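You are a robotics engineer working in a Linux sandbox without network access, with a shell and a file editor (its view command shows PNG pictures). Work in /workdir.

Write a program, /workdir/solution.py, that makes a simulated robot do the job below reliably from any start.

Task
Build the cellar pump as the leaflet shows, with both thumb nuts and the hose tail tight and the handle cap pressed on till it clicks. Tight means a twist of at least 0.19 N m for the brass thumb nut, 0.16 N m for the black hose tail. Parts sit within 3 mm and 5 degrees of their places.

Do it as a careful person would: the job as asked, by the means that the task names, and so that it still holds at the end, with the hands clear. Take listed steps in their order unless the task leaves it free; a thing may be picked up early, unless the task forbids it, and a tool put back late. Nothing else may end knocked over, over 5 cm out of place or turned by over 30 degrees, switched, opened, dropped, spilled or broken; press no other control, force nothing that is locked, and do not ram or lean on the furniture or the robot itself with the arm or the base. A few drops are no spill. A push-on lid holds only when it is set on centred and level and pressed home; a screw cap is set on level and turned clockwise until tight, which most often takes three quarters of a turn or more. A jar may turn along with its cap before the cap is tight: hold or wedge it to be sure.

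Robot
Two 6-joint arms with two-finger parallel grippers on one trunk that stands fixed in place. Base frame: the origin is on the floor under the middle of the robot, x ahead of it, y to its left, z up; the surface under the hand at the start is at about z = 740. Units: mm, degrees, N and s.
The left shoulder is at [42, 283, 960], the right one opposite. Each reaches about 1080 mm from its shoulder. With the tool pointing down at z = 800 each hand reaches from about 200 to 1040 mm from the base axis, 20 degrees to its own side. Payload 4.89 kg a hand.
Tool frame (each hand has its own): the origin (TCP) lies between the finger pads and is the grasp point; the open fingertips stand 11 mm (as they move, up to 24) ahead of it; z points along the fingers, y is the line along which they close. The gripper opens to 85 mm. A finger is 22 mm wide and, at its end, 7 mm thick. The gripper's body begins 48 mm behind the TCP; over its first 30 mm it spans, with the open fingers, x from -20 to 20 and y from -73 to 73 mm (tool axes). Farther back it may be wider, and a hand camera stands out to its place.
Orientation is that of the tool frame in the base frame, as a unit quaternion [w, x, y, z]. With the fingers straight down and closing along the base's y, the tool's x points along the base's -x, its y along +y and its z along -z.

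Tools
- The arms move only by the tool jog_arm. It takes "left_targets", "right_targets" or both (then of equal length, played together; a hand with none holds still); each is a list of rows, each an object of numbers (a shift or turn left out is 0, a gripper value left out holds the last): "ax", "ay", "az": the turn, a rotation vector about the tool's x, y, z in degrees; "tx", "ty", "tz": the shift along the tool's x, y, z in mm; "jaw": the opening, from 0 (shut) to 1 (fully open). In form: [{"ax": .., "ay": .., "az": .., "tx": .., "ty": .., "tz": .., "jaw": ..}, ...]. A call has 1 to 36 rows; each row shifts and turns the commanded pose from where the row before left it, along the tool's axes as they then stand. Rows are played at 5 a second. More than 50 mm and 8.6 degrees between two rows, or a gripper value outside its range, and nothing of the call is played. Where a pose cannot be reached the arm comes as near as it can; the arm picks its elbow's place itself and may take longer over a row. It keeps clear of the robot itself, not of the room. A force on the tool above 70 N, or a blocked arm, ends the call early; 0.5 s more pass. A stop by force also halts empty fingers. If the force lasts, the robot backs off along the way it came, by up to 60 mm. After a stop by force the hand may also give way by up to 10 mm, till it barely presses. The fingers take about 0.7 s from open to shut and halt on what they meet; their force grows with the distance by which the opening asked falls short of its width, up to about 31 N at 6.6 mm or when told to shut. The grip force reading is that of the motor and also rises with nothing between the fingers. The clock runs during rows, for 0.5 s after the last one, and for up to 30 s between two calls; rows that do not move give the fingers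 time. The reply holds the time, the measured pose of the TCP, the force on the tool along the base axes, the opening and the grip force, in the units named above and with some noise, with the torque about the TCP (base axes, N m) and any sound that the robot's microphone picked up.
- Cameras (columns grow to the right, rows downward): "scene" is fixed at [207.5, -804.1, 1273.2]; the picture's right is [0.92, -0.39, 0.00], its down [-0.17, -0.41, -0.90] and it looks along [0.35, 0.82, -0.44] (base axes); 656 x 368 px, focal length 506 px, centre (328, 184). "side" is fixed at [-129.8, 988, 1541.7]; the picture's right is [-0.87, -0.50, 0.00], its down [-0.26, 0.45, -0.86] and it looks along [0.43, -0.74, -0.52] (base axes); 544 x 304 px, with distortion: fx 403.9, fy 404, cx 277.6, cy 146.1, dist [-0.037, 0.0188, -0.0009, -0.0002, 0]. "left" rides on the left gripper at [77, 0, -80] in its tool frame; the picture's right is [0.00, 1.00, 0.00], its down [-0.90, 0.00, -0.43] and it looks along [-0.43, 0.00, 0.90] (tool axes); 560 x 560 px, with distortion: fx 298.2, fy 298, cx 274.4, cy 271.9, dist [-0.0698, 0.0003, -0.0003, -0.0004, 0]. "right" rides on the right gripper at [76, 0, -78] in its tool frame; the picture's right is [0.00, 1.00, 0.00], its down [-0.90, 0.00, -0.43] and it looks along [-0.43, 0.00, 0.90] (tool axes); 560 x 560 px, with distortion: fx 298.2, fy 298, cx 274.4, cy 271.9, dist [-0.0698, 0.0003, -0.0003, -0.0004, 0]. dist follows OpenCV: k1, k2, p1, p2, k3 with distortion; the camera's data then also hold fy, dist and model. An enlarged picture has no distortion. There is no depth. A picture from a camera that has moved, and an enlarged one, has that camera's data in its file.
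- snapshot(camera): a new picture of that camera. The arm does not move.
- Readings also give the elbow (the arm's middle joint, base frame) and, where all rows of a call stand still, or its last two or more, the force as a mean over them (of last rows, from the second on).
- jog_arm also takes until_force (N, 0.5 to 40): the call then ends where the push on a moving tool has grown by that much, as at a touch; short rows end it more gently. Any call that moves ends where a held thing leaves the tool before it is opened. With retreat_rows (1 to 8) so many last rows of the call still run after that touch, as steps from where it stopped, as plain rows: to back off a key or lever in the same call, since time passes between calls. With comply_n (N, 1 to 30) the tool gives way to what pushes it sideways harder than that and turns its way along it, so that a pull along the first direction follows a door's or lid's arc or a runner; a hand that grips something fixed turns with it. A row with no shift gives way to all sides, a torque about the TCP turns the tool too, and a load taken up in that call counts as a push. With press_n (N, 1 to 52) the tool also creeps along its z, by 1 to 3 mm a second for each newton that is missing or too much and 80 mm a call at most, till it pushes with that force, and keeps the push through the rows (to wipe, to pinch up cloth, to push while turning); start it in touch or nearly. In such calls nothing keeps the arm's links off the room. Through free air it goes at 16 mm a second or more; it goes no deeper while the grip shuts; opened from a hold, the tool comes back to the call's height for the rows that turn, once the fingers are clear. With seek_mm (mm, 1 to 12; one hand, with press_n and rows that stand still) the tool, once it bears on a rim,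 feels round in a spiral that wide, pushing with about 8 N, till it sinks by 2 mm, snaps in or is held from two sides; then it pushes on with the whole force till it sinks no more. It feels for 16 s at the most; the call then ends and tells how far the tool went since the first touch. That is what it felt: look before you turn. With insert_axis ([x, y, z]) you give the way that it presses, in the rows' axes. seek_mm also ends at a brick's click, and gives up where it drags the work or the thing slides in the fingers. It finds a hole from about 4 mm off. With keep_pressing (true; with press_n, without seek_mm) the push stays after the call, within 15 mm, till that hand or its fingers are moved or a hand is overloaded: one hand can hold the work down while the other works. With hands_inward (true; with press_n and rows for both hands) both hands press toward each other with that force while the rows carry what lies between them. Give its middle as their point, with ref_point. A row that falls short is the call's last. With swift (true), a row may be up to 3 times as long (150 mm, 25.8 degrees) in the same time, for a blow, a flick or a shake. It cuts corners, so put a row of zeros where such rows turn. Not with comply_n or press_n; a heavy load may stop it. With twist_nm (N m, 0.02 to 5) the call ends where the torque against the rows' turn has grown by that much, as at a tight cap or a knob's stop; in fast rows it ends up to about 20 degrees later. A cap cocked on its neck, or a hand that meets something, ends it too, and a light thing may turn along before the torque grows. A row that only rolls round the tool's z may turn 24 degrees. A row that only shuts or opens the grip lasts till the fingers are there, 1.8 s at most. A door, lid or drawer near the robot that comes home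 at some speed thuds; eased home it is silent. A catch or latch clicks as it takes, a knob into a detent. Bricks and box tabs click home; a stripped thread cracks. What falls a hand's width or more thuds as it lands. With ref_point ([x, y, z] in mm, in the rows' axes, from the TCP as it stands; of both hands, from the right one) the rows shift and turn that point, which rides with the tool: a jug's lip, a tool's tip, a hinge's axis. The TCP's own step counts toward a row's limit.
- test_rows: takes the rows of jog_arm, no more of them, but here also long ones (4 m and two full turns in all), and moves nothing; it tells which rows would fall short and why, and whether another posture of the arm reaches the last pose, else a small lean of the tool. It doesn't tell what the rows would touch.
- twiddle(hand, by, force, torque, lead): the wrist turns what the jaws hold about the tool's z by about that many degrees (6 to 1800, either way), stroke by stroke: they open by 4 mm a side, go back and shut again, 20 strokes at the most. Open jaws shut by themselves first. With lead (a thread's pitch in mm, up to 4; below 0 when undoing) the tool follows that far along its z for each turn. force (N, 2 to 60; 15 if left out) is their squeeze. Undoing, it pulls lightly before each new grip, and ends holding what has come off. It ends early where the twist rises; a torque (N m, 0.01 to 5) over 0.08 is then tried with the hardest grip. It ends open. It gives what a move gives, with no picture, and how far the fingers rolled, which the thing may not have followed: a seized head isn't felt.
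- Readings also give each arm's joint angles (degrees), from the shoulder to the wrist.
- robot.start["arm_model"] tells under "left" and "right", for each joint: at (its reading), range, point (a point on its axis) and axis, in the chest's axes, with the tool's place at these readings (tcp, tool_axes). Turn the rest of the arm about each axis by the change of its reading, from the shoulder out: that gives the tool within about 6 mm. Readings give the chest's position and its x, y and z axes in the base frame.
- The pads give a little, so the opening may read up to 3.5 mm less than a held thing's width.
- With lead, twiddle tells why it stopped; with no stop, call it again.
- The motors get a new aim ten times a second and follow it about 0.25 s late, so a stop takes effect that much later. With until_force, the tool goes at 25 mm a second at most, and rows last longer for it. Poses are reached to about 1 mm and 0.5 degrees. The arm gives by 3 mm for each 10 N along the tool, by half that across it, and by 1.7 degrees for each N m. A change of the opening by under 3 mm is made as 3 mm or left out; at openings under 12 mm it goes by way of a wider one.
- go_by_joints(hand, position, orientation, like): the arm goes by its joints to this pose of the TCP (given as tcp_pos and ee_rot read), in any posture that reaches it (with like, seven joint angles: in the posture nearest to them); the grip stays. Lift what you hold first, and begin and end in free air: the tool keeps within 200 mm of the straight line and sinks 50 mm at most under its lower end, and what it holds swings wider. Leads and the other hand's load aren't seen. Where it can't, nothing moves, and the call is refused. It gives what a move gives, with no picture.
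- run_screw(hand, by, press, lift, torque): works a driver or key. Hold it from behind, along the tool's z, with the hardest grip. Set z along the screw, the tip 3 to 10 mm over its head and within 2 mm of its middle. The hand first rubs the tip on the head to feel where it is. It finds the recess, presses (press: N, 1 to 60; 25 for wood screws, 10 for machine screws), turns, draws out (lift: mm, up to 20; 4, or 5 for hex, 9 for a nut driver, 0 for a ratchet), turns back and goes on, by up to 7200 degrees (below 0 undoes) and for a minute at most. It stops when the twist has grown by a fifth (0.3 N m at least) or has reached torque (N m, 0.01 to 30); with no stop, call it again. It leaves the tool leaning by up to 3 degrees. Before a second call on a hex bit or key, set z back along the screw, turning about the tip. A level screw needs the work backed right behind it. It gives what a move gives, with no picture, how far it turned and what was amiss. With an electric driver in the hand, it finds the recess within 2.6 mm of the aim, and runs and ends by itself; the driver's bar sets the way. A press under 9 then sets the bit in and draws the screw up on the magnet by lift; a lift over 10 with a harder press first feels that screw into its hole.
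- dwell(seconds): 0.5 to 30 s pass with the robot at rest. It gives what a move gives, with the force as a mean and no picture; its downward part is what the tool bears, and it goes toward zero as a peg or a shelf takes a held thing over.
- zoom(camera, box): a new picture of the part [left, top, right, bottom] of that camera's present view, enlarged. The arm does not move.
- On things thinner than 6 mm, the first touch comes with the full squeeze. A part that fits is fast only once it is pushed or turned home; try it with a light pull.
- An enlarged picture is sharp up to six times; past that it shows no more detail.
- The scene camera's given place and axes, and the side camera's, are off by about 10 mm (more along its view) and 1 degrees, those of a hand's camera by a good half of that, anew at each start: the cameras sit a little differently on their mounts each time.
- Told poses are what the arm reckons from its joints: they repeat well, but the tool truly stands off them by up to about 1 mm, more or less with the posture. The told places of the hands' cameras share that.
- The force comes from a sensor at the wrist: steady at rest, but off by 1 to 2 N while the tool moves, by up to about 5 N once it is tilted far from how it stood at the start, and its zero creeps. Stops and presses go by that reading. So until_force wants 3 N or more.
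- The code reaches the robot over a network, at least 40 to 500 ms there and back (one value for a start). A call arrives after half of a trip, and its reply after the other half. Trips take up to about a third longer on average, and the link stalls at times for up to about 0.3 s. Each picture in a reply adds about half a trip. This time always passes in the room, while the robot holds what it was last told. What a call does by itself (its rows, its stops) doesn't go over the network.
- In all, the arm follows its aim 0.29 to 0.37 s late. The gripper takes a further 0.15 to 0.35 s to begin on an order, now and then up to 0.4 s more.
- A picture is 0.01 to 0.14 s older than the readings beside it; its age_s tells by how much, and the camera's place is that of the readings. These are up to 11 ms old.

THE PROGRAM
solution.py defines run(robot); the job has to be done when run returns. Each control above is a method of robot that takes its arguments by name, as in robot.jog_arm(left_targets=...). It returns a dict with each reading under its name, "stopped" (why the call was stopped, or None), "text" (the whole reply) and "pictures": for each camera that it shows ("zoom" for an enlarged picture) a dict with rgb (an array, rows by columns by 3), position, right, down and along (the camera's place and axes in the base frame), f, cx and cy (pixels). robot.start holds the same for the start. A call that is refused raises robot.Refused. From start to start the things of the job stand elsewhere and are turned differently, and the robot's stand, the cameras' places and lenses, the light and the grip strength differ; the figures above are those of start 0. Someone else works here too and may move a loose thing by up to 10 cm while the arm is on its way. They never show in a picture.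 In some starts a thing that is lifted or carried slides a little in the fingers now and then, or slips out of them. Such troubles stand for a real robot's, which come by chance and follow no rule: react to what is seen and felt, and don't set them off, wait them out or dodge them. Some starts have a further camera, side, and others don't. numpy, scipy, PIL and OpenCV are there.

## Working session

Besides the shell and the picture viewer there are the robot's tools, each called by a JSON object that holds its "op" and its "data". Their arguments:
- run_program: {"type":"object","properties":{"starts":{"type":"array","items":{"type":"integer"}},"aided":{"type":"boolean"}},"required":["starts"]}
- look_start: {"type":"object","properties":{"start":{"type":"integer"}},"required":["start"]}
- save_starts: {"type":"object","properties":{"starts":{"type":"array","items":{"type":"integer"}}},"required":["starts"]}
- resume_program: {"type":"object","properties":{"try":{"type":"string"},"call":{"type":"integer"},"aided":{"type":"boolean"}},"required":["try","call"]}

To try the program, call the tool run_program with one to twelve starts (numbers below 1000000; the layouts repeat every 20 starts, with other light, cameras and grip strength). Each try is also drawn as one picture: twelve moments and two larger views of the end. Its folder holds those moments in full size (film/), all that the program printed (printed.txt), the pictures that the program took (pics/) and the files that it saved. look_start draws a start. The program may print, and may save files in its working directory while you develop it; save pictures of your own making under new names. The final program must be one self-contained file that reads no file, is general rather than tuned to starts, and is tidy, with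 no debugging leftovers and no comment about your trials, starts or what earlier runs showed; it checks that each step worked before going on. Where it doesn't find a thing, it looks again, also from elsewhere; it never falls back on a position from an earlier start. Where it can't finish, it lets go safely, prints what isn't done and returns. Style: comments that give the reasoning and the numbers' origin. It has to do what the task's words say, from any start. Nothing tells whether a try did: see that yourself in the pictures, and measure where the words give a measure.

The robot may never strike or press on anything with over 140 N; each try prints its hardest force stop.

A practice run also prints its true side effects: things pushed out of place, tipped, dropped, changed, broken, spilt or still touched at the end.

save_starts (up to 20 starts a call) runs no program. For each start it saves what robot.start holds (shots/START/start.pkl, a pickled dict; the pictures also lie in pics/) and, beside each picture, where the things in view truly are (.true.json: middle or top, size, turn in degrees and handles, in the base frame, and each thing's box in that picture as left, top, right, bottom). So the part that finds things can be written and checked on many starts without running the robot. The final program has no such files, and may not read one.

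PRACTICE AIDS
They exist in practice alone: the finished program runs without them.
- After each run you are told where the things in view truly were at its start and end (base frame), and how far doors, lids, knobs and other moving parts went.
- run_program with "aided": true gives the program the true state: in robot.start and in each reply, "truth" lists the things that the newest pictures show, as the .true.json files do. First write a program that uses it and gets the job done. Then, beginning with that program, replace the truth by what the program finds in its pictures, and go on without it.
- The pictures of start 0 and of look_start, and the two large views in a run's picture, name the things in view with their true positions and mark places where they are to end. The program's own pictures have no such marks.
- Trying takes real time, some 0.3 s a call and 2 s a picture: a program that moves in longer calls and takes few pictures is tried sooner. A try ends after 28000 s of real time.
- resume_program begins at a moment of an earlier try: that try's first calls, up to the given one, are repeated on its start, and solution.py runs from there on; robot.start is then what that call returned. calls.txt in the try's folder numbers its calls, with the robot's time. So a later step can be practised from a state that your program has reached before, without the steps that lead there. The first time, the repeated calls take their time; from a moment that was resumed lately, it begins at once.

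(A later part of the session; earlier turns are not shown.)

```bash
cd /workdir; ls; ls dev; wc -l dev/*.py
```

```text
dev
pics
runs
shots
solution.py
start0
build.py
cal5.pkl
cal6.pkl
cal7.pkl
devlib.py
dims.py
dims2.py
harness.py
head.py
lg.sh
lib0.py
mock.py
mont.py
old
p1_geom.py
p2_parts.py
p3_vision.py
p4_hand.py
p5_bench.py
p6_find.py
p7_screw.py
p8_job.py
t_detect.py
t_find.py
x_arm.py
y_test.py
    21 dev/build.py
    66 dev/devlib.py
   105 dev/dims.py
    30 dev/dims2.py
    83 dev/harness.py
     8 dev/head.py
    67 dev/lib0.py
   120 dev/mock.py
    17 dev/mont.py
   211 dev/p1_geom.py
   140 dev/p2_parts.py
   245 dev/p3_vision.py
   230 dev/p4_hand.py
   290 dev/p5_bench.py
   137 dev/p6_find.py
    91 dev/p7_screw.py
   388 dev/p8_job.py
    29 dev/t_detect.py
    24 dev/t_find.py
    35 dev/x_arm.py
    52 dev/y_test.py
  2389 total
```

```bash
cd /workdir/dev; cat head.py p1_geom.py p2_parts.py
```

```text
from functools import lru_cache

import cv2
import numpy as np
from numpy.linalg import inv, norm
from scipy.optimize import least_squares
from scipy.spatial.transform import Rotation

# ------------------------------------------------------------------ poses (4 x 4, mm and degrees)

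UP = np.array([0.0, 0.0, 1.0])


def unit(v):
    v = np.asarray(v, float)
    return v / np.maximum(norm(v, axis=-1, keepdims=True), 1e-12)


def shift(x=0.0, y=0.0, z=0.0):
    T = np.eye(4)
    T[:3, 3] = x, y, z
    return T


def turn(x=0.0, y=0.0, z=0.0):
    """The pose turned by the rotation vector (x, y, z)."""
    T = np.eye(4)
    T[:3, :3] = cv2.Rodrigues(np.radians([float(x), float(y), float(z)]))[0]
    return T


def rotvec(T):
    return Rotation.from_matrix(T[:3, :3]).as_rotvec(degrees=True)


def place(T, points):
    return np.asarray(points, float) @ T[:3, :3].T + T[:3, 3]


def angle(a, b):
    return float(np.degrees(np.arctan2(norm(np.cross(a, b)), np.dot(a, b))))


def swing(a, b):
    """The shortest turn that takes direction a to direction b."""
    axis = np.cross(a, b)
    if norm(axis) < 1e-9:
        axis = np.cross(a, [0.6, 0.8, 0.0])
    return turn(*unit(axis) * angle(a, b))


def about(point, T):
    """The turn T carried out about a point."""
    return shift(*point) @ T @ shift(*-np.asarray(point, float))


def heading(v):
    return float(np.degrees(np.arctan2(v[1], v[0])))


def wrap(a, period=360.0):
    return (a + period / 2) % period - period / 2


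# ------------------------------------------------------------------ shapes


def segment(a, b, step):
    """Points along a straight edge, and its direction at each."""
    a, b = np.asarray(a, float), np.asarray(b, float)
    n = max(1, round(norm(b - a) / step))
    return a + np.outer((np.arange(n) + 0.5) / n, b - a), np.tile(unit(b - a), (n, 1))


class Lathe:
    """A turned solid: outer and inner profile as (radius, height) pairs from the bottom up."""

    CELL = 0.125  # mm to a cell of the distance table over radius and height

    def __init__(self, outer, inner=(), at=np.eye(4), rims=True):
        self.outer, self.inner = np.array(outer, float), np.array(inner, float).reshape(-1, 2)
        self.at, self.back, self.rims = at, inv(at), rims
        self.low = np.array([0.0, self.outer[0, 1] - 2])
        self.high = self.outer.max(0) + 2
        closing = self.inner[::-1] if len(self.inner) else self.outer[[-1, 0]] * [0, 1]
        section = np.zeros(((self.high - self.low) / self.CELL + 2).astype(int)[::-1], np.uint8)
        corners = (np.vstack([self.outer, closing]) - self.low) / self.CELL
        cv2.fillPoly(section, [np.round(corners).astype(np.int32)], 1)
        out, deep = (cv2.distanceTransform(m, cv2.DIST_L2, 5) for m in (1 - section, section))
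        self.table = (out - np.maximum(deep - 1, 0)) * self.CELL

    def distance(self, points):
        p = place(self.back, points)
        r, z = np.hypot(p[..., 0], p[..., 1]), p[..., 2]
        rc, zc = np.minimum(r, self.high[0]), np.clip(z, self.low[1], self.high[1])
        cell = self.table[((zc - self.low[1]) / self.CELL + 0.5).astype(int),
                          (rc / self.CELL + 0.5).astype(int)]
        return cell + np.hypot(r - rc, z - zc)

    def edges(self, eye, step):
        """Its rims, and the outlines of its walls as seen from the eye."""
        ex, ey, ez = place(self.back, eye)
        found = []
        for r, z in np.vstack([self.outer, self.inner]) if self.rims else ():
            a = np.linspace(0, 2 * np.pi, max(10, round(2 * np.pi * r / step)), endpoint=False)
            c, s = np.cos(a), np.sin(a)
            found.append((np.c_[r * c, r * s, np.full(len(a), z)], np.c_[-s, c, 0 * a]))
        for (r0, z0), (r1, z1) in zip(self.outer, self.outer[1:]):
            if z1 - z0 > 1.5:
                # The line of sight grazes the cone where its radius at the eye's height
                # equals the eye's distance from the axis along that meridian.
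                graze = (r0 + (r1 - r0) * (ez - z0) / (z1 - z0)) / max(np.hypot(ex, ey), 1e-6)
                for side in (-1, 1) if abs(graze) < 0.9 else ():
                    a = np.arctan2(ey, ex) + side * np.arccos(graze)
                    c, s = np.cos(a), np.sin(a)
                    found.append(segment((r0 * c, r0 * s, z0), (r1 * c, r1 * s, z1), step))
        return [(place(self.at, p), t @ self.at[:3, :3].T) for p, t in found]

    def skin(self, step):
        """Points all over its outside."""
        profile = np.vstack([self.outer[:1] * [0, 1], self.outer, self.outer[-1:] * [0, 1]])
        if len(self.inner):
            profile[[0, -1]] = self.inner[[0, -1]]
        rings = np.vstack([profile] + [segment(a, b, step)[0] for a, b in zip(profile, profile[1:])
                                       if norm(b - a) > step])
        return place(self.at, [(r * np.cos(a), r * np.sin(a), z) for r, z in rings
                               for a in np.linspace(0, 2 * np.pi, int(2 * np.pi * r / step) + 2)])


class Prism:
    """A convex outline (anticlockwise) drawn up from one height to another."""

    def __init__(self, outline, low, high, at=np.eye(4), sides=None):
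        self.outline, self.low, self.high = np.array(outline, float), low, high
        self.at, self.back = at, inv(at)
        self.sides = list(zip(self.outline, np.roll(self.outline, -1, 0)))
        along = unit([b - a for a, b in self.sides])
        self.normals = np.c_[along[:, 1], -along[:, 0]]
        self.offsets = (self.normals * self.outline).sum(1)
        self.shown = self.sides if sides is None else [self.sides[i] for i in sides]

    def distance(self, points):
        x, y, z = np.moveaxis(place(self.back, points), -1, 0)
        far = np.maximum(self.low - z, z - self.high)
        for (nx, ny), offset in zip(self.normals, self.offsets):
            far = np.maximum(far, x * nx + y * ny - offset)
        return far

    def edges(self, eye, step):
        found = [segment((*a, z), (*b, z), step) for z in (self.low, self.high) for a, b in self.shown]
        return [(place(self.at, p), t @ self.at[:3, :3].T) for p, t in found]

    def skin(self, step):
        """Points all over its sides."""
        rim = np.vstack([self.outline] + [segment(a, b, step)[0] for a, b in self.sides])
        heights = np.linspace(self.low, self.high, int((self.high - self.low) / step) + 2)
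        return place(self.at, [(x, y, z) for x, y in rim for z in heights])


class Placed:
    """Solids that stand at a pose, as one solid."""

    def __init__(self, solids, at):
        self.solids, self.at, self.back = solids, at, inv(at)

    def distance(self, points):
        return distance(self.solids, place(self.back, points))

    def edges(self, eye, step):
        points, tangents = edges(self.solids, place(self.back, eye), step)
        return [(place(self.at, points), tangents @ self.at[:3, :3].T)]

    def skin(self, step):
        return place(self.at, skin(self.solids, step))


def box(x0, x1, y0, y1, z0, z1, sides=None):
    (x0, x1), (y0, y1) = sorted((x0, x1)), sorted((y0, y1))
    return Prism([(x0, y0), (x1, y0), (x1, y1), (x0, y1)], z0, z1, sides=sides)


def tube(outer, inner, low, high, x=0.0, y=0.0):
    bore = [(inner, low), (inner, high)] if inner else ()
    return Lathe([(outer, low), (outer, high)], bore, shift(x, y))


def rod(a, b, radius):
    a, b = np.array(a, float), np.array(b, float)
    return Lathe([(radius, 0), (radius, norm(b - a))], at=shift(*a) @ swing(UP, b - a), rims=False)


def distance(solids, points):
    """About how far each point is from the nearest of the solids; below 0 inside."""
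    return np.min([solid.distance(points) for solid in solids], axis=0)


def skin(solids, step):
    return np.vstack([solid.skin(step) for solid in solids])


def edges(solids, eye, step):
    found = [edge for solid in solids for edge in solid.edges(eye, step)]
    return np.vstack([p for p, _ in found]), np.vstack([t for _, t in found])


def hidden(solids, points, eye):
    """Which points the solids hide from the eye. Each line of sight is walked in steps as long
    as the free room round it, and of 0.7 mm at least."""
    ray, left = unit(eye - points), norm(eye - points, axis=1)
    gone, blocked = np.full(len(points), 0.7), np.zeros(len(points), bool)
    live = np.arange(len(points))
    for count in range(40):
        if not len(live):
            break
        room = distance(solids, points[live] + ray[live] * gone[live, None])
        blocked[live] = room < -0.15
        gone[live] += np.maximum(room, 0.7 + 0.1 * count)
        live = live[~blocked[live] & (gone[live] < left[live])]
    return blocked
# ------------------------------------------------------------------ the kit
# Sizes were measured on enlarged pictures of the parts. A part's frame has its origin in the
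# middle of its underside and z up its axis. On the built pump x runs along the two studs and
# -y points along the foot's arrow, where the leaflet has the outlet and the motor's label.

STUD, OUTLET = 66.0, 68.0  # the studs' and the outlet's distance from the pump's axis
BOARD = 12.0  # the work board's thickness
ON_BUSH = 57.6  # the TCP's height over the foot's underside when the shut fingertips touch its bush
ARROW = np.array([0.0, -35.0, 9.7])  # the yellow arrow on the foot
TABLE = 740.0  # about the height of the bench top, as the task gives it


class Part:
    def __init__(self, name, solids, colour, area, period=None, share=0.8):
        """area: the square mm that it covers from above, and share: how much of it has its colour.
        period: the turn (degrees) after which it looks the same; None if it is round."""
        self.name, self.solids, self.colour, self.period = name, solids, colour, period
        self.area, self.share = area, share
        self.skin = skin(solids, 4.0)
        self.few = self.skin[::len(self.skin) // 60 + 1]
        self.height = float(self.skin[:, 2].max())
        self.middle = np.array([0.0, 0.0, self.height / 2])
        self.radius = float(norm(self.skin - self.middle, axis=1).max())

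    def flipped(self, T):
        return T @ about(self.middle, turn(y=180))

    def alike(self, T, like):
        """Of the poses in which it looks as at T, the nearest to another."""
        if self in REVERSIBLE and T[:3, 2] @ like[:3, 2] < 0:
            T = self.flipped(T)
        spin = heading((inv(T) @ swing(like[:3, 2], T[:3, 2]) @ like)[:3, 0])
        return T @ turn(z=spin - wrap(spin, self.period) if self.period else spin)

    def apart(self, a, b):
        """The mm and the degrees between two of its poses."""
        return norm(place(a, self.middle) - place(b, self.middle)), norm(rotvec(inv(b) @ self.alike(a, b)))


FOOT = Part('pump foot', [
    Prism([(82.7, -21.2), (82.7, 21.2), (30.5, 49.3), (-30.5, 49.3),
           (-82.7, 21.2), (-82.7, -21.2), (-30.5, -49.3), (30.5, -49.3)], 0, 9.1),
    Lathe([(24.3, 9.7), (24.3, 11.8), (22.4, 13.8)]),
    Lathe([(7, 13.8), (7, 33.8)], [(3.1, 13.8), (3.1, 32.3), (4.55, 33.8)]),
    *[tube(9, 0, 9.7, 29.4, x) for x in (-STUD, STUD)],
    *[Lathe([(3, 29.4), (3, 77), (2.2, 78)], at=shift(x)) for x in (-STUD, STUD)]], 'black', 12000, 180)
STRAINER = Part('strainer ring', [
    Lathe([(29, 0), (29, 19.8)], [(26.1, 0), (24.9, 1.2), (24.9, 18.6), (26.1, 19.8)])], 'steel', 700, share=0.5)
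CASING = Part('casing', [
    Lathe([(35.9, 0), (35.9, 24)], [(10.9, 0), (10.9, 2.9), (26.9, 2.9), (26.9, 22.6), (27.9, 24)]),
    Lathe([(15, 0), (15, 44)], [(6.55, 0), (6.55, 42), (8.6, 44)], shift(y=-OUTLET)),
    box(-11.8, 11.8, -58, -34, 1, 20, (1, 3)),
    *[tube(12, 3.55, 0, 23.8, x) for x in (-STUD, STUD)],
    *[box(35 * s, 58 * s, -8.9, 8.9, 0, 23.8, (0, 2)) for s in (-1, 1)]], 'yellow', 6000, 360)
SHAFT = Part('shaft', [Lathe([(2.2, 0), (3, 0.8), (3, 65.2), (2.2, 66)])], 'white', 100, share=0.4)
IMPELLER = Part('impeller', [
    Lathe([(23.4, 0), (23.4, 2.4), (9.9, 2.4), (9.9, 16), (9.9, 43)], [(3.35, 0), (3.35, 43)])], 'red', 1700, share=0.45)
SEAL = Part('sealing ring', [
    Lathe([(25.2, 0), (26.5, 4.9), (29.5, 4.9), (29.5, 8)], [(21.9, 0), (21.9, 8)])], 'blue', 1200)
# The soft seal lifts only when squeezed to 47 mm or less; it then narrows, but grows no longer.
SEAL_SQUEEZE = 41.0
SQUEEZED_SEAL = Part(SEAL.name, [Placed(SEAL.solids, np.diag([1, SEAL_SQUEEZE / 59, 1, 1]))], 'blue', 850)
MOTOR = Part('motor', [
    Lathe([(33.9, 0), (33.9, 5.9), (27.9, 5.9), (27.9, 79), (27.1, 80), (24.9, 80), (24.9, 86.4), (23.3, 88)]),
    *[tube(12, 3.7, 0, 5.9, x) for x in (-STUD, STUD)],
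    *[box(33 * s, 58 * s, -8.8, 8.8, 0, 5.9, (0, 2)) for s in (-1, 1)]], 'black', 5000, 180, 0.6)
NUT = Part('thumb nut', [
    Lathe([(8, 0), (8, 5), (12.8, 5), (12.8, 16)], [(3.3, 0), (3.3, 16)])], 'brass', 480)
POPPET = Part('valve poppet', [
    Lathe([(4.75, 0), (5.95, 1.2), (5.95, 12), (10.5, 12), (10.5, 14.9), (9.9, 15.5), (5, 15.5), (5, 27.8), (3.8, 29)])],
    'green', 340)
TAIL = Part('hose tail', [
    Lathe([(19.6, 0), (19.6, 21), (15, 21), (9.5, 30.3), (9.5, 34), (10.9, 34), (9.5, 42),
           (10.9, 42), (9.5, 50), (10.9, 50), (9.2, 59)],
          [(17, 0), (15.5, 2), (15.5, 18), (6.9, 26), (6.9, 59)])], 'black', 1500)
CAP = Part('handle cap', [
    Lathe([(29, 0), (29, 11), (24, 16)]), rod((-12.8, 0, 38.2), (12.8, 0, 38.2), 4),
    *[rod((19 * s, 0, 16), (19 * s, 0, 32.3), 4) for s in (-1, 1)],
    *[rod((19 * s, 0, 32.3), (12.8 * s, 0, 38.2), 4) for s in (-1, 1)]], 'yellow', 2600, 180)

REVERSIBLE = (STRAINER, SHAFT)  # the same either way up

# Where a part that lies is taken across its axis: the height of the fingers' middle on it, its width
# there, and how far their tips pass its axis. The first leave its upper end free for the other hand.
CROSS_GRIPS = {TAIL: [(10, 38.5, 10), (19, 38.5, 10)], POPPET: [(-2, 11.8, 6), (6, 21, 6), (13.4, 21, 6)],
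               SHAFT: [(16, 6, 2.5), (33, 6, 2.5)], IMPELLER: [(1, 46.8, 10)], STRAINER: [(-4, 58, 10), (10, 58, 10)],
               NUT: [(-7, 16, 7), (10, 25.6, 7)], MOTOR: [(26, 55.8, 10)], CAP: [(0, 58, 10)]}

# What is glued to the work board, in the frame of the foot that stands in its nest: the board,
# the nest's four strips, the shaft's block, the low block beside it and the seal's two rails.
SHAFT_HOME = shift(150, -65)
SHAFT_BLOCK = box(134, 166, -81, -49, 0, 26)
FIXTURES = [box(-350, 350, -120, 200, -BOARD, 0),
            *[box(-20, 20, 50 * s, 59 * s, 0, 7) for s in (-1, 1)],
            *[box(82 * s, 91 * s, -20, 20, 0, 7) for s in (-1, 1)],
            SHAFT_BLOCK, box(197, 227, -80, -50, 0, 10),
            *[box(-150 + 13 * s, -150 + 22 * s, 99, 167, 0, 9) for s in (-1, 1)]]


def ground(points, blocks):
    """The height of the bench, or of the highest of these blocks, under each point."""
    return np.max([np.where(block.distance(points * [1, 1, 0] + UP * block.high) < 0.01, block.high, -BOARD)
                   for block in blocks], axis=0)


# The bench top, and the room that is left to the leaflet's stand and the wall behind the board.
BENCH = [box(-1200, 1200, -600, 700, -100, -BOARD),
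         Prism([(212, -BOARD), (700, -BOARD), (700, 270), (418, 270)], -270, 270,
               turn(z=90) @ turn(x=90)),
         box(-1200, 1200, 420, 700, -BOARD, 400)]


def tip_depth(gap):
    """How far the fingertips stand ahead of the TCP: they swing on links 57 mm long."""
    return float(np.sqrt(57.15 ** 2 - (gap / 2 - 5.2) ** 2) - 32.5)


@lru_cache(maxsize=None)
def fingers(gap):
    """The palm and the fingers in the tool frame, at an opening of so many whole mm."""
    tip, half = tip_depth(gap), gap / 2
    knuckle = (61 + 14 * (gap / 85) ** 0.7, -65 - 0.3 * gap)
    links = [(half + 1, tip - 38), (5, -80), (knuckle[0], knuckle[1] - 7), (knuckle[0], knuckle[1] + 6),
             (half + 32, tip - 45), (half + 13, tip - 38)]
    solids = [box(-19, 19, -24, 24, -105, -49)]
    for s in (-1, 1):
        solids += [box(-11, 11, s * half, s * (half + 7), tip - 38, tip),
                   box(-8, 8, s * (half + 7), s * (half + 13), tip - 38, tip - 6),
                   Prism(links, -17, 17, turn(z=90 * s) @ turn(x=90))]
    return solids


# The gripper's base, the camera with its bracket, and the box on the side opposite.
WRIST = [tube(38, 0, -160, -103), box(62, 99, -15, 15, -120, -84), box(38, 62, -6, 6, -130, -104),
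         box(-54, -29, -22, 22, -123, -85)]


@lru_cache(maxsize=None)
def gripper_skin(gap):
    return skin(fingers(gap) + WRIST, 5.0)
```

```bash
cd /workdir/dev; cat p3_vision.py p4_hand.py
```

```text
# ------------------------------------------------------------------ pictures and model fitting


def gradients(rgb, blur):
    """The products xx, xy and yy of a picture's slopes. The root lifts the faint edges within black parts."""
    smooth = cv2.GaussianBlur(np.sqrt(rgb.astype(np.float32) + 20) * 20, (0, 0), blur)
    gx = cv2.Sobel(smooth, cv2.CV_32F, 1, 0, scale=0.125)
    gy = cv2.Sobel(smooth, cv2.CV_32F, 0, 1, scale=0.125)
    return np.dstack([(gx * gx).mean(2), (gx * gy).mean(2), (gy * gy).mean(2)])


class View:
    """One undistorted picture with its camera's pose (x right, y down, z along the view)."""

    def __init__(self, picture, correction=np.eye(4)):
        self.told = np.eye(4)
        axes = np.column_stack([picture['right'], picture['down'], picture['along']])
        self.told[:3, :3] = Rotation.from_matrix(axes).as_matrix()
        self.told[:3, 3] = picture['position']
        self.camera = self.told @ correction
        # Pixel i covers i to i + 1 in the camera's data; arrays index its middle.
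        self.f, self.centre = picture['f'], np.array([picture['cx'], picture['cy']]) - 0.5
        self.rgb = np.ascontiguousarray(picture['rgb'])
        self.size = np.array(self.rgb.shape[1::-1])
        self.tensor = gradients(self.rgb, 1.0)
        self.grain = float(np.sqrt(np.median(self.tensor[..., 0] + self.tensor[..., 2])))

    @property
    def eye(self):
        return self.camera[:3, 3]

    def pixels(self, points):
        p = place(inv(self.camera), points)
        return self.centre + self.f * p[..., :2] / np.maximum(p[..., 2:], 1e-3)

    def scale(self, point):
        """Pixels to the millimetre at this point."""
        return self.f / place(inv(self.camera), point)[2]

    def shows(self, points, border=3):
        uv = self.pixels(points)
        return ((uv > border) & (uv < self.size - 1 - border)).all(-1)

    def on_plane(self, pixel, z):
        ray = self.camera[:3, :3] @ np.r_[(np.asarray(pixel) - self.centre) / self.f, 1.0]
        return self.eye + ray * (z - self.eye[2]) / ray[2]

    def seen_edges(self, solids, T, step, screens=()):
        """The model's edge points and directions, in its own frame, that this picture can show."""
        eye = place(inv(T), self.eye)
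        points, tangents = edges(solids, eye, step)
        keep = self.shows(place(T, points))
        for others, at in [(solids, T), *screens]:
            local = inv(at) @ T
            keep[keep] = ~hidden(others, place(local, points[keep]), place(local, eye))
        return points[keep], tangents[keep]

    def normals(self, points, tangents):
        along = unit(self.pixels(points + 0.1 * tangents) - self.pixels(points))
        return np.c_[-along[:, 1], along[:, 0]]

    def strength(self, uv, normals):
        """How much more the picture changes across an edge than along it, at these pixels."""
        uv = uv.astype(np.float32)
        xx, xy, yy = np.moveaxis(cv2.remap(self.tensor, uv[..., 0], uv[..., 1], cv2.INTER_LINEAR), -1, 0)
        nx, ny = normals[:, :1], normals[:, 1:]
        across = np.maximum(xx * nx * nx + 2 * xy * nx * ny + yy * ny * ny, 0)
        return np.sqrt(across) - 2 * np.sqrt(np.maximum(xx + yy - across, 0))

    def match(self, points, tangents, sigma):
        """For each model point the offset (px) to the picture's edges within about sigma (px),
        how sure that is (0 to 1), and the change of the offset with the point's place."""
        uv, normals = self.pixels(points), self.normals(points, tangents)
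        offsets = np.arange(-np.ceil(3 * sigma + 1), np.ceil(3 * sigma + 1) + 1)
        s = self.strength(uv[:, None] + normals[:, None] * offsets[:, None], normals)
        left, middle, right = s[:, :-2], s[:, 1:-1], s[:, 2:]
        peak = (middle > left) & (middle >= right) & (middle > 0)
        where = offsets[1:-1] + 0.5 * (left - right) / np.minimum(left - 2 * middle + right, -1e-6)
        where = np.where(peak, where, 0)
        clear = middle ** 2 / (middle ** 2 + (2.5 * self.grain + 0.4) ** 2)
        weight = peak * clear * np.exp(-0.5 * (where / sigma) ** 2)
        p = place(inv(self.camera), points)
        slope = np.c_[normals, -(normals * p[:, :2]).sum(1) / p[:, 2]] * (self.f / p[:, 2:])
        return ((weight * where).sum(1) / (weight.sum(1) + 1e-9), weight.max(1),
                slope @ self.camera[:3, :3].T)


# One picture tells little of a thing's distance and lean, and clutter draws a fit astray. So each
# is held to what the thing can do, in mm along three axes and degrees about them:
LEVEL = ((8, 8, 0.2), (0.1, 0.1, 8))  # slide and turn on what it stands on,
RESTING = ((3, 3, 1), 4)  # also lean a little,
GUIDED = ((0.5, 0.5, 3), (1.5, 1.5, 3))  # stay high on the pump,
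PINCHED = ((0.5, 0.4, 2), (0.5, 2, 1))  # slide and swing between the pads (tool axes).


def fit(solids, T, views, reach, trust, screens=(), axes=np.eye(3)):
    """Moves a model from pose T till its edges lie on those in the views.

    Edges are first sought about `reach` mm round the model's, then ever closer. `trust` tells
    how far (mm, degrees; one number or one for each of the axes) the true pose may be from T, and
    holds what the views leave open.
    Gives the pose and the share of the model's edges that each view bears out."""
    start = T
    root = np.kron(np.eye(2), axes) / np.concatenate([np.broadcast_to(each, 3) for each in trust])
    stiffness = root @ root.T
    sigmas = np.geomspace(reach, 0.2, int(2.5 * np.log(reach / 0.2)) + 2)
    for stage, sigma in enumerate(sigmas):
        if stage % 3 == 0:
            steps = [max(0.6, 3.5 / view.scale(T[:3, 3])) for view in views]
            seen = [view.seen_edges(solids, T, step, screens) for view, step in zip(views, steps)]
            if sum(len(points) for points, _ in seen) < 12:
                return T, [0.0] * len(views)
            middle = np.vstack([points for points, _ in seen]).mean(0)
        for _ in range(3):
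            pivot = place(T, middle)
            normal = stiffness.copy()
            pull = stiffness @ np.r_[place(start, middle) - pivot, rotvec(start @ inv(T))]
            support = []
            for view, step, (points, tangents) in zip(views, steps, seen):
                if len(points) < 6:
                    support.append(0.0)
                    continue
                points, scale = place(T, points), view.scale(pivot)
                offset, sure, slope = view.match(points, tangents @ T[:3, :3].T, max(sigma * scale, 0.9))
                rows = np.c_[slope, np.radians(np.cross(points - pivot, slope))]
                # Each 5 mm of edge counts as one measurement, good to 0.1 mm plus 0.3 px.
                weight = sure * step / 5 / ((0.1 + 0.3 * sigma) * scale + 0.3) ** 2
                normal += rows.T @ (rows * weight[:, None])
                pull += rows.T @ (weight * offset)
                support.append(float(sure.mean()))
            move = np.linalg.solve(normal, pull)
            T = shift(*move[:3]) @ about(pivot, turn(*move[3:])) @ T
    return T, support


# Hue (degrees), saturation, and brightness against the picture's upper quartile, each from and to. They
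# are wide, for any light; the wood has hues of 28 to 43 and a saturation of 0.4 at most.
COLOURS = {'yellow': (40, 70, 0.5, 1, 0.3, 9), 'brass': (28, 100, 0.22, 1, 0.2, 9),
           'red': (335, 375, 0.3, 1, 0.1, 9), 'green': (95, 170, 0.25, 1, 0.2, 9),
           'blue': (205, 240, 0.45, 1, 0.3, 9), 'black': (0, 360, 0, 0.5, 0, 0.65),
           'steel': (0, 360, 0, 0.33, 0.4, 9), 'white': (0, 360, 0, 0.25, 0.8, 9)}


@lru_cache(maxsize=None)
def outline(part, azimuth, elevation):
    """A part's visible edge points and their directions, as seen from afar."""
    eye = part.middle + place(turn(z=azimuth) @ turn(y=-elevation), [450, 0, 0])
    points, tangents = edges(part.solids, eye, max(2.0, part.radius / 8))
    seen = ~hidden(part.solids, points, eye)
    return points[seen], tangents[seen]


class Sketch:
    """A view at about a pixel to the millimetre, as maps of colours and of edges in eight
    directions, over which the outline of a part can be slid. The hand's own fingers are left out."""

    def __init__(self, view, hand):
        self.view, self.shrink = view, min(1.0, 1.1 / view.scale(view.on_plane(view.size / 2, TABLE)))
        rgb = cv2.resize(view.rgb, None, fx=self.shrink, fy=self.shrink, interpolation=cv2.INTER_AREA)
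        self.size = np.array(rgb.shape[1::-1])
        self.open = np.ones(rgb.shape[:2], np.uint8)
        for solid in fingers(round(hand.gap))[1:]:
            corners = np.clip(self.pixels(place(hand.tool, solid.skin(100))), -5000, 5000)
            cv2.fillConvexPoly(self.open, cv2.convexHull(corners.astype(np.int32)), 0)
        self.hsv = cv2.cvtColor(cv2.blur(rgb, (2, 2)).astype(np.float32) / 255, cv2.COLOR_RGB2HSV)
        self.hsv[..., 2] /= np.percentile(self.hsv[..., 2], 75)
        xx, xy, yy = np.moveaxis(gradients(rgb, 0.8), -1, 0)
        floor = 2 * np.sqrt(np.median(xx + yy)) + 2.5
        maps = []
        for a in np.arange(8) * np.pi / 8:
            across = np.maximum(xx * np.cos(a) ** 2 + xy * np.sin(2 * a) + yy * np.sin(a) ** 2, 0)
            edge = np.maximum(np.sqrt(across) - 1.2 * np.sqrt(np.maximum(xx + yy - across, 0)), 0) ** 2
            maps.append(cv2.GaussianBlur(cv2.dilate(edge / (edge + floor ** 2), np.ones((3, 3))), (0, 0), 1.0))
        # Clutter, which has edges every way, counts for less.
        self.maps = (np.array(maps) - 0.5 * np.mean(maps, axis=0)) * self.open
        self.masks = {}

    def pixels(self, points):
        return (self.view.pixels(points) + 0.5) * self.shrink - 0.5

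    def spread(self, points, steps):
        """Rows and columns of these points when they are shifted by each of the steps, both ways."""
        u, v = np.round(self.pixels(points)).astype(int).T
        return (np.clip(v[:, None, None] + steps[:, None], 0, self.size[1] - 1),
                np.clip(u[:, None, None] + steps, 0, self.size[0] - 1))

    def mask(self, colour):
        if colour not in self.masks:
            hue0, hue1, sat0, sat1, value0, value1 = COLOURS[colour]
            hue, sat, value = np.moveaxis(self.hsv, -1, 0)
            self.masks[colour] = self.open * (((hue - hue0) % 360 <= hue1 - hue0) & (sat >= sat0) & (sat <= sat1)
                                              & (value >= value0) & (value <= value1)).astype(np.float32)
        return self.masks[colour]

    def area(self, colour, point, reach):
        """How many square mm of this colour show within `reach` of a point."""
        scale = self.view.scale(point) * self.shrink
        (u0, v0), (u1, v1) = (np.maximum(self.pixels(point) + way * reach * scale, 0).astype(int) for way in (-1, 1))
        return self.mask(colour)[v0:v1, u0:u1].sum() / scale ** 2

    def coloured(self, part, T, steps=np.array([0])):
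        """From 0.2 to 1, how well the picture has a part's colour where it would be."""
        share = self.mask(part.colour)[self.spread(place(T, part.few), steps)].mean(0)
        return np.minimum(1, 0.2 + share / part.share)

    def slide(self, part, T, reach):
        """Slides a part from pose T by up to `reach` mm, on the level, to where its outline and its
        colour suit the picture best. Gives a mark for that (up to about 0.6) and the pose."""
        sight = place(inv(T), self.view.eye) - part.middle
        azimuth, elevation = heading(sight), 10 * round(9 - angle(sight, UP) / 10)
        if part.period:
            points, tangents = outline(part, 20 * round(azimuth % part.period / 20), elevation)
            facing = T @ turn(z=azimuth - azimuth % part.period)
        else:
            points, tangents = outline(part, 0, elevation)
            facing = T @ turn(z=azimuth)
        points, middle = place(facing, points), place(T, part.middle)
        normals = self.view.normals(points, tangents @ facing[:3, :3].T)
        directions = np.round(np.arctan2(normals[:, 1], normals[:, 0]) * 8 / np.pi).astype(int) % 8
        scale = self.view.scale(middle) * self.shrink
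        steps = np.arange(-round(reach * scale), round(reach * scale) + 1, 2 if reach > 8 else 1)
        marks = (self.maps[(directions[:, None, None], *self.spread(points, steps))].mean(0)
                 * self.coloured(part, T, steps))
        row, column = np.unravel_index(marks.argmax(), marks.shape)
        moved = self.view.on_plane(self.view.pixels(middle) + steps[[column, row]] / self.shrink, middle[2])
        T = shift(*moved - middle) @ T
        return marks.max() * self.view.shows(place(T, part.few), 0).mean() ** 2, T


def search(part, sketches, spots, poses, free=lambda T: True):
    """The four likeliest poses of a part within 20 mm of these spots, the best first. poses(spot)
    tells how it may lie there, and free(T) whether there is room for it. The second pass takes up
    the best places anew, as the ground there may be higher or lower than at the spots."""
    for reach, distinct in ((20, (25, 360)), (7, (15, 25))):
        found, best = [], []
        for spot in spots:
            showing = [sketch for sketch in sketches if sketch.view.shows(spot, 0)
                       and sketch.area(part.colour, spot, 20 + part.radius / 2) > part.share * part.area / 4]
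            if showing:
                found += [sketch.slide(part, T, reach) for T in poses(spot) for sketch in showing]
        for _, T in sorted(found, key=lambda each: -each[0])[:400]:
            if len(best) < 4 and all((np.array(part.apart(T, other)) > distinct).any() for other in best) and free(T):
                best.append(T)
        spots = [place(T, part.middle) for T in best]
    return best
# ------------------------------------------------------------------ one arm with its gripper and camera

DOWN = turn(y=180)  # fingers straight down, the camera on the side of the robot
ROW_KEYS = ('tx', 'ty', 'tz', 'ax', 'ay', 'az')
STILL = {'tx': 0.0}
GIVE = np.array([0.15, 0.15, 0.3])  # mm that the tool gives for each newton, along its axes
# Joint limits that keep clear of the stretched and the folded elbow, of the wrist's flip and of
# the hand meeting its own forearm.
SOFT_LIMITS = np.array([(-160, 160), (-85, 105), (-1, 1), (10, 152), (0, 200), (20, 160), (-168, 168)])


class Trouble(Exception):
    """Something did not go as planned; the step is taken up again from a new look."""


def opening(gap):
    return {'jaw': float(np.clip(gap / 85, 0, 1))}


def opened(width):
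    """The opening with which the fingers come round a thing: 8 mm to spare on each side."""
    return round(min(85, width + 16))


def posture(T):
    """A tool pose as place, lean from straight down (two numbers) and turn about its own axis."""
    lean = swing(-UP, T[:3, 2])
    return np.r_[T[:3, 3], rotvec(lean)[:2], heading((inv(lean) @ T @ DOWN)[:3, 0])]


def tool_at(x, y, z, lean_x=0.0, lean_y=0.0, yaw=0.0):
    return shift(x, y, z) @ turn(lean_x, lean_y) @ turn(z=yaw) @ DOWN


class Hand:
    def __init__(self, robot, side):
        self.robot, self.side = robot, side
        self.sign = 1 if side == 'left' else -1
        self.read(robot.start)
        model = robot.start['arm_model'][side]
        self.zero, self.pivots, self.axes = (np.array(model[k], float) for k in ('at', 'point', 'axis'))
        self.pivots += robot.start['chest position']
        self.zero_tool = self.aim = self.tool
        ranges = np.array(model['range'], float)
        self.limits = np.maximum(SOFT_LIMITS[:, 0], ranges[:, 0]), np.minimum(SOFT_LIMITS[:, 1], ranges[:, 1])
        self.lens = robot.start['pictures'][side]
        self.mount = inv(self.tool) @ View(self.lens).told
        self.correction = np.eye(4)  # from the camera's told pose to its true one
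        self.clicked = False  # whether a click was heard while this hand moved

    def read(self, reply):
        w, *xyz = reply[f'{self.side}_ee_rot']
        self.tool = shift(*reply[f'{self.side}_tcp_pos'])
        self.tool[:3, :3] = Rotation.from_quat([*xyz, w]).as_matrix()
        self.joints = np.array(reply[f'{self.side}_joint angles'], float)
        self.force = np.array(reply[f'{self.side}_ft_force'], float)
        self.torque = np.array(reply[f'{self.side}_ft_torque'], float)
        self.gap = float(reply[f'{self.side}_finger_gap'])
        return reply

    # ---- kinematics

    def chain(self, joints):
        """The tool's pose, and a point on each joint's axis and its direction."""
        T, pivots, axes = np.eye(4), [], []
        for pivot, axis, change in zip(self.pivots, self.axes, joints - self.zero):
            pivots.append(place(T, pivot))
            axes.append(T[:3, :3] @ axis)
            step = turn(*axis * change)
            step[:3, 3] = pivot - step[:3, :3] @ pivot
            T = T @ step
        return T @ self.zero_tool, np.array(pivots), np.array(axes)

    def bones(self, joints):
        """Points along the middle of the forearm, the wrist and the gripper."""
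        T, pivots, _ = self.chain(joints)
        corners = [*pivots[3:], T[:3, 3]]
        return np.vstack([np.linspace(a, b, 8) for a, b in zip(corners, corners[1:])])

    def solve(self, goal, joints):
        """The joint angles for a pose near to that of the given ones; None if there are none."""
        for _ in range(12):
            T, pivots, axes = self.chain(joints)
            spin = cv2.Rodrigues(goal[:3, :3] @ T[:3, :3].T)[0].ravel()
            error = np.r_[goal[:3, 3] - T[:3, 3], 200 * spin]
            if norm(error) < 2:
                return joints
            J = np.c_[np.cross(axes, T[:3, 3] - pivots), 200 * axes].T
            change = np.degrees(J.T @ np.linalg.solve(J @ J.T + 25 * np.eye(6), error))
            joints = joints + change * min(1.0, 25 / np.abs(change).max())
        return None

    def line(self, start, joints, goal):
        """A straight way from start to goal, as (first posture, last posture, last joints), turning
        whichever way round the wrist allows; None if the arm cannot follow it."""
        a, b = posture(start), posture(goal)
        short = wrap(b[5] - a[5])
        slack = np.minimum(self.limits[0], joints - 1), np.maximum(self.limits[1], joints + 1)
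        for yaw in (short, short - np.copysign(360, short)):
            b[5], q = a[5] + yaw, joints
            count = 1 + int(max(norm((b - a)[:3]) / 90, norm((b - a)[3:5]) / 15, abs(yaw) / 45))
            for u in np.arange(1, count + 1) / count:
                q = self.solve(tool_at(*a + (b - a) * u), q)
                if q is None or (q < slack[0]).any() or (q > slack[1]).any():
                    break
            else:
                return a, b.copy(), q
        return None

    def reach(self, goal):
        """The joint angles at a pose, coming from where the arm stood at first; None if out of reach."""
        way = self.line(self.zero_tool, self.zero, goal)
        return None if way is None else way[2]

    # ---- moving

    def jog(self, rows, **options):
        reply = self.robot.jog_arm(**{f'{self.side}_targets': rows}, **options)
        self.follow(rows, reply)
        return reply

    def follow(self, rows, reply):
        """Keeps track of the commanded pose, on which the next rows build. The arm comes to rest
        up to 0.5 mm off it, so one reading tells it only roughly."""
        self.read(reply)
        self.clicked |= 'click' in reply['text']
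        start = self.aim
        for row in rows:
            step = [row.get(key, 0.0) for key in ROW_KEYS]
            self.aim = self.aim @ shift(*step[:3]) @ turn(*step[3:])
        relaxed = self.tool @ shift(*-GIVE * (self.force @ self.tool[:3, :3]) * (norm(self.force) > 3))
        off = inv(self.aim) @ relaxed
        lost = reply['stopped'] or norm(off[:3, 3]) > 2 or norm(rotvec(off)) > 1
        far = norm(self.aim[:3, 3] - start[:3, 3]) > 100
        self.aim = relaxed if lost else (self.aim @ shift(*off[:3, 3] * (0.8 if far else 0.3))
                                         @ turn(*rotvec(off) * 0.3))

    def rows_through(self, poses, start=None):
        steps = [inv(a) @ b for a, b in zip([self.aim if start is None else start, *poses], poses)]
        return [dict(zip(ROW_KEYS, map(float, np.r_[step[:3, 3], rotvec(step)]))) for step in steps]

    def glide(self, stops, speed=1.0):
        """A pose for each row of a way through free air: straight from stop to stop, easing in and
        out, at up to 80 mm and 18 degrees a row."""
        poses, at, joints = [], self.aim, self.joints
        for stop in stops:
            way = self.line(at, joints, stop)
            if way is None:
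                raise Trouble(f'the {self.side} arm cannot reach a pose')
            a, b, joints = way
            length = max(norm((b - a)[:3]) / 80, (norm((b - a)[3:5]) + abs(b[5] - a[5])) / 18) / speed
            pace, at = np.array([0.25]), stop
            while pace.sum() < length:
                row = np.arange(len(pace) + 1)
                pace = np.minimum(1, 0.25 + 0.35 * np.minimum(row, row[::-1]))
            poses += [tool_at(*a + (b - a) * u) for u in np.cumsum(pace) / pace.sum()]
        return poses

    def go(self, *stops, speed=1.0, gap=None):
        """Moves through the stops; the fingers take this opening on the way."""
        play({self: self.glide(stops, speed)}, gap)

    def settle(self, goal, within=0.6):
        """Goes to the goal, and again till the readings have it close enough across the tool."""
        for _ in range(4):
            if norm((inv(goal) @ self.tool)[:3, 3] * [1, 1, 0.4]) < within and norm(rotvec(inv(goal) @ self.tool)) < 0.5:
                break
            self.go(goal)

    def feel(self, force, *legs):
        """Moves along legs, each a goal and the mm to a row, till the push has grown by `force`.
        Tells whether it has. A stop takes 0.35 s, in which 1.5 mm a row add 9 N."""
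        poses, start = [], self.aim
        for goal, step in legs:
            rest = inv(start) @ goal
            count = 1 + int(max(norm(rest[:3, 3]) / step, norm(rotvec(rest)) / 4))
            poses += [start @ shift(*rest[:3, 3] * u) @ turn(*rotvec(rest) * u)
                      for u in np.arange(1, count + 1) / count]
            start = goal
        return any(self.jog(self.rows_through(poses[first:first + 35]) + [STILL], until_force=force)['stopped']
                   for first in range(0, len(poses), 35))

    def jaws(self, gap, *stops):
        """Opens or shuts the fingers, and when they are there goes through the stops."""
        self.jog([opening(gap), *self.rows_through(self.glide(stops, 0.4)), STILL])

    # ---- looking

    def camera_over(self, point, away, lean_x=0.0, lean_y=0.0, yaw=0.0, inward=0.0):
        """The tool pose from which the camera sees the point `away` mm off: straight along the
        tool, or by `inward` degrees toward the fingers."""
        sight = place(turn(y=-inward), UP * away)
        return tool_at(*point, lean_x, lean_y, yaw) @ shift(*-self.mount[:3, 3] - sight)

    def eye(self, tool=None):
        return ((self.tool if tool is None else tool) @ self.mount @ self.correction)[:3, 3]

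    def look(self, points, border=8.0):
        """An enlarged picture of the room round these points."""
        p = place(inv(self.tool @ self.mount @ self.correction), np.atleast_2d(points))
        depth = np.maximum(p[:, 2:], 20)
        xy = np.clip(p[:, :2] / depth, -1.2, 1.2)
        bent = xy * (1 + self.lens['dist'][0] * (xy * xy).sum(1, keepdims=True))
        uv = [self.lens['cx'], self.lens['cy']] + self.lens['f'] * bent
        side = min(self.lens['rgb'].shape[:2])
        # Past six times an enlarged picture shows no more.
        half = np.clip(np.ptp(uv, axis=0).max() / 2 + border * self.lens['f'] / depth.mean(),
                       side / 11, side / 2)
        middle = np.clip((uv.min(0) + uv.max(0)) / 2, half, side - half)
        return self.picture([int(round(c)) for c in (*middle - half, *middle + half)])

    def picture(self, frame):
        return View(self.robot.zoom(camera=self.side, box=frame)['pictures']['zoom'], self.correction)


def play(ways, gap=None):
    """Plays the poses of one hand or of both together, 35 rows to a call."""
    longest = max(map(len, ways.values()))
    for first in range(0, longest, 35):
        count = min(35, longest - first) + 1
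        rows = {hand: (hand.rows_through(poses[first:first + 35]) + [STILL] * count)[:count]
                for hand, poses in ways.items()}
        for hand in ways if gap else ():
            rows[hand][count // 3] = {**rows[hand][count // 3], **opening(gap)}
        robot = next(iter(ways)).robot
        reply = robot.jog_arm(swift=True, **{f'{hand.side}_targets': rows[hand] for hand in ways})
        for hand in ways:
            hand.follow(rows[hand], reply)
        if reply['stopped']:
            raise Trouble(f"an arm was stopped: {reply['stopped']}")
```

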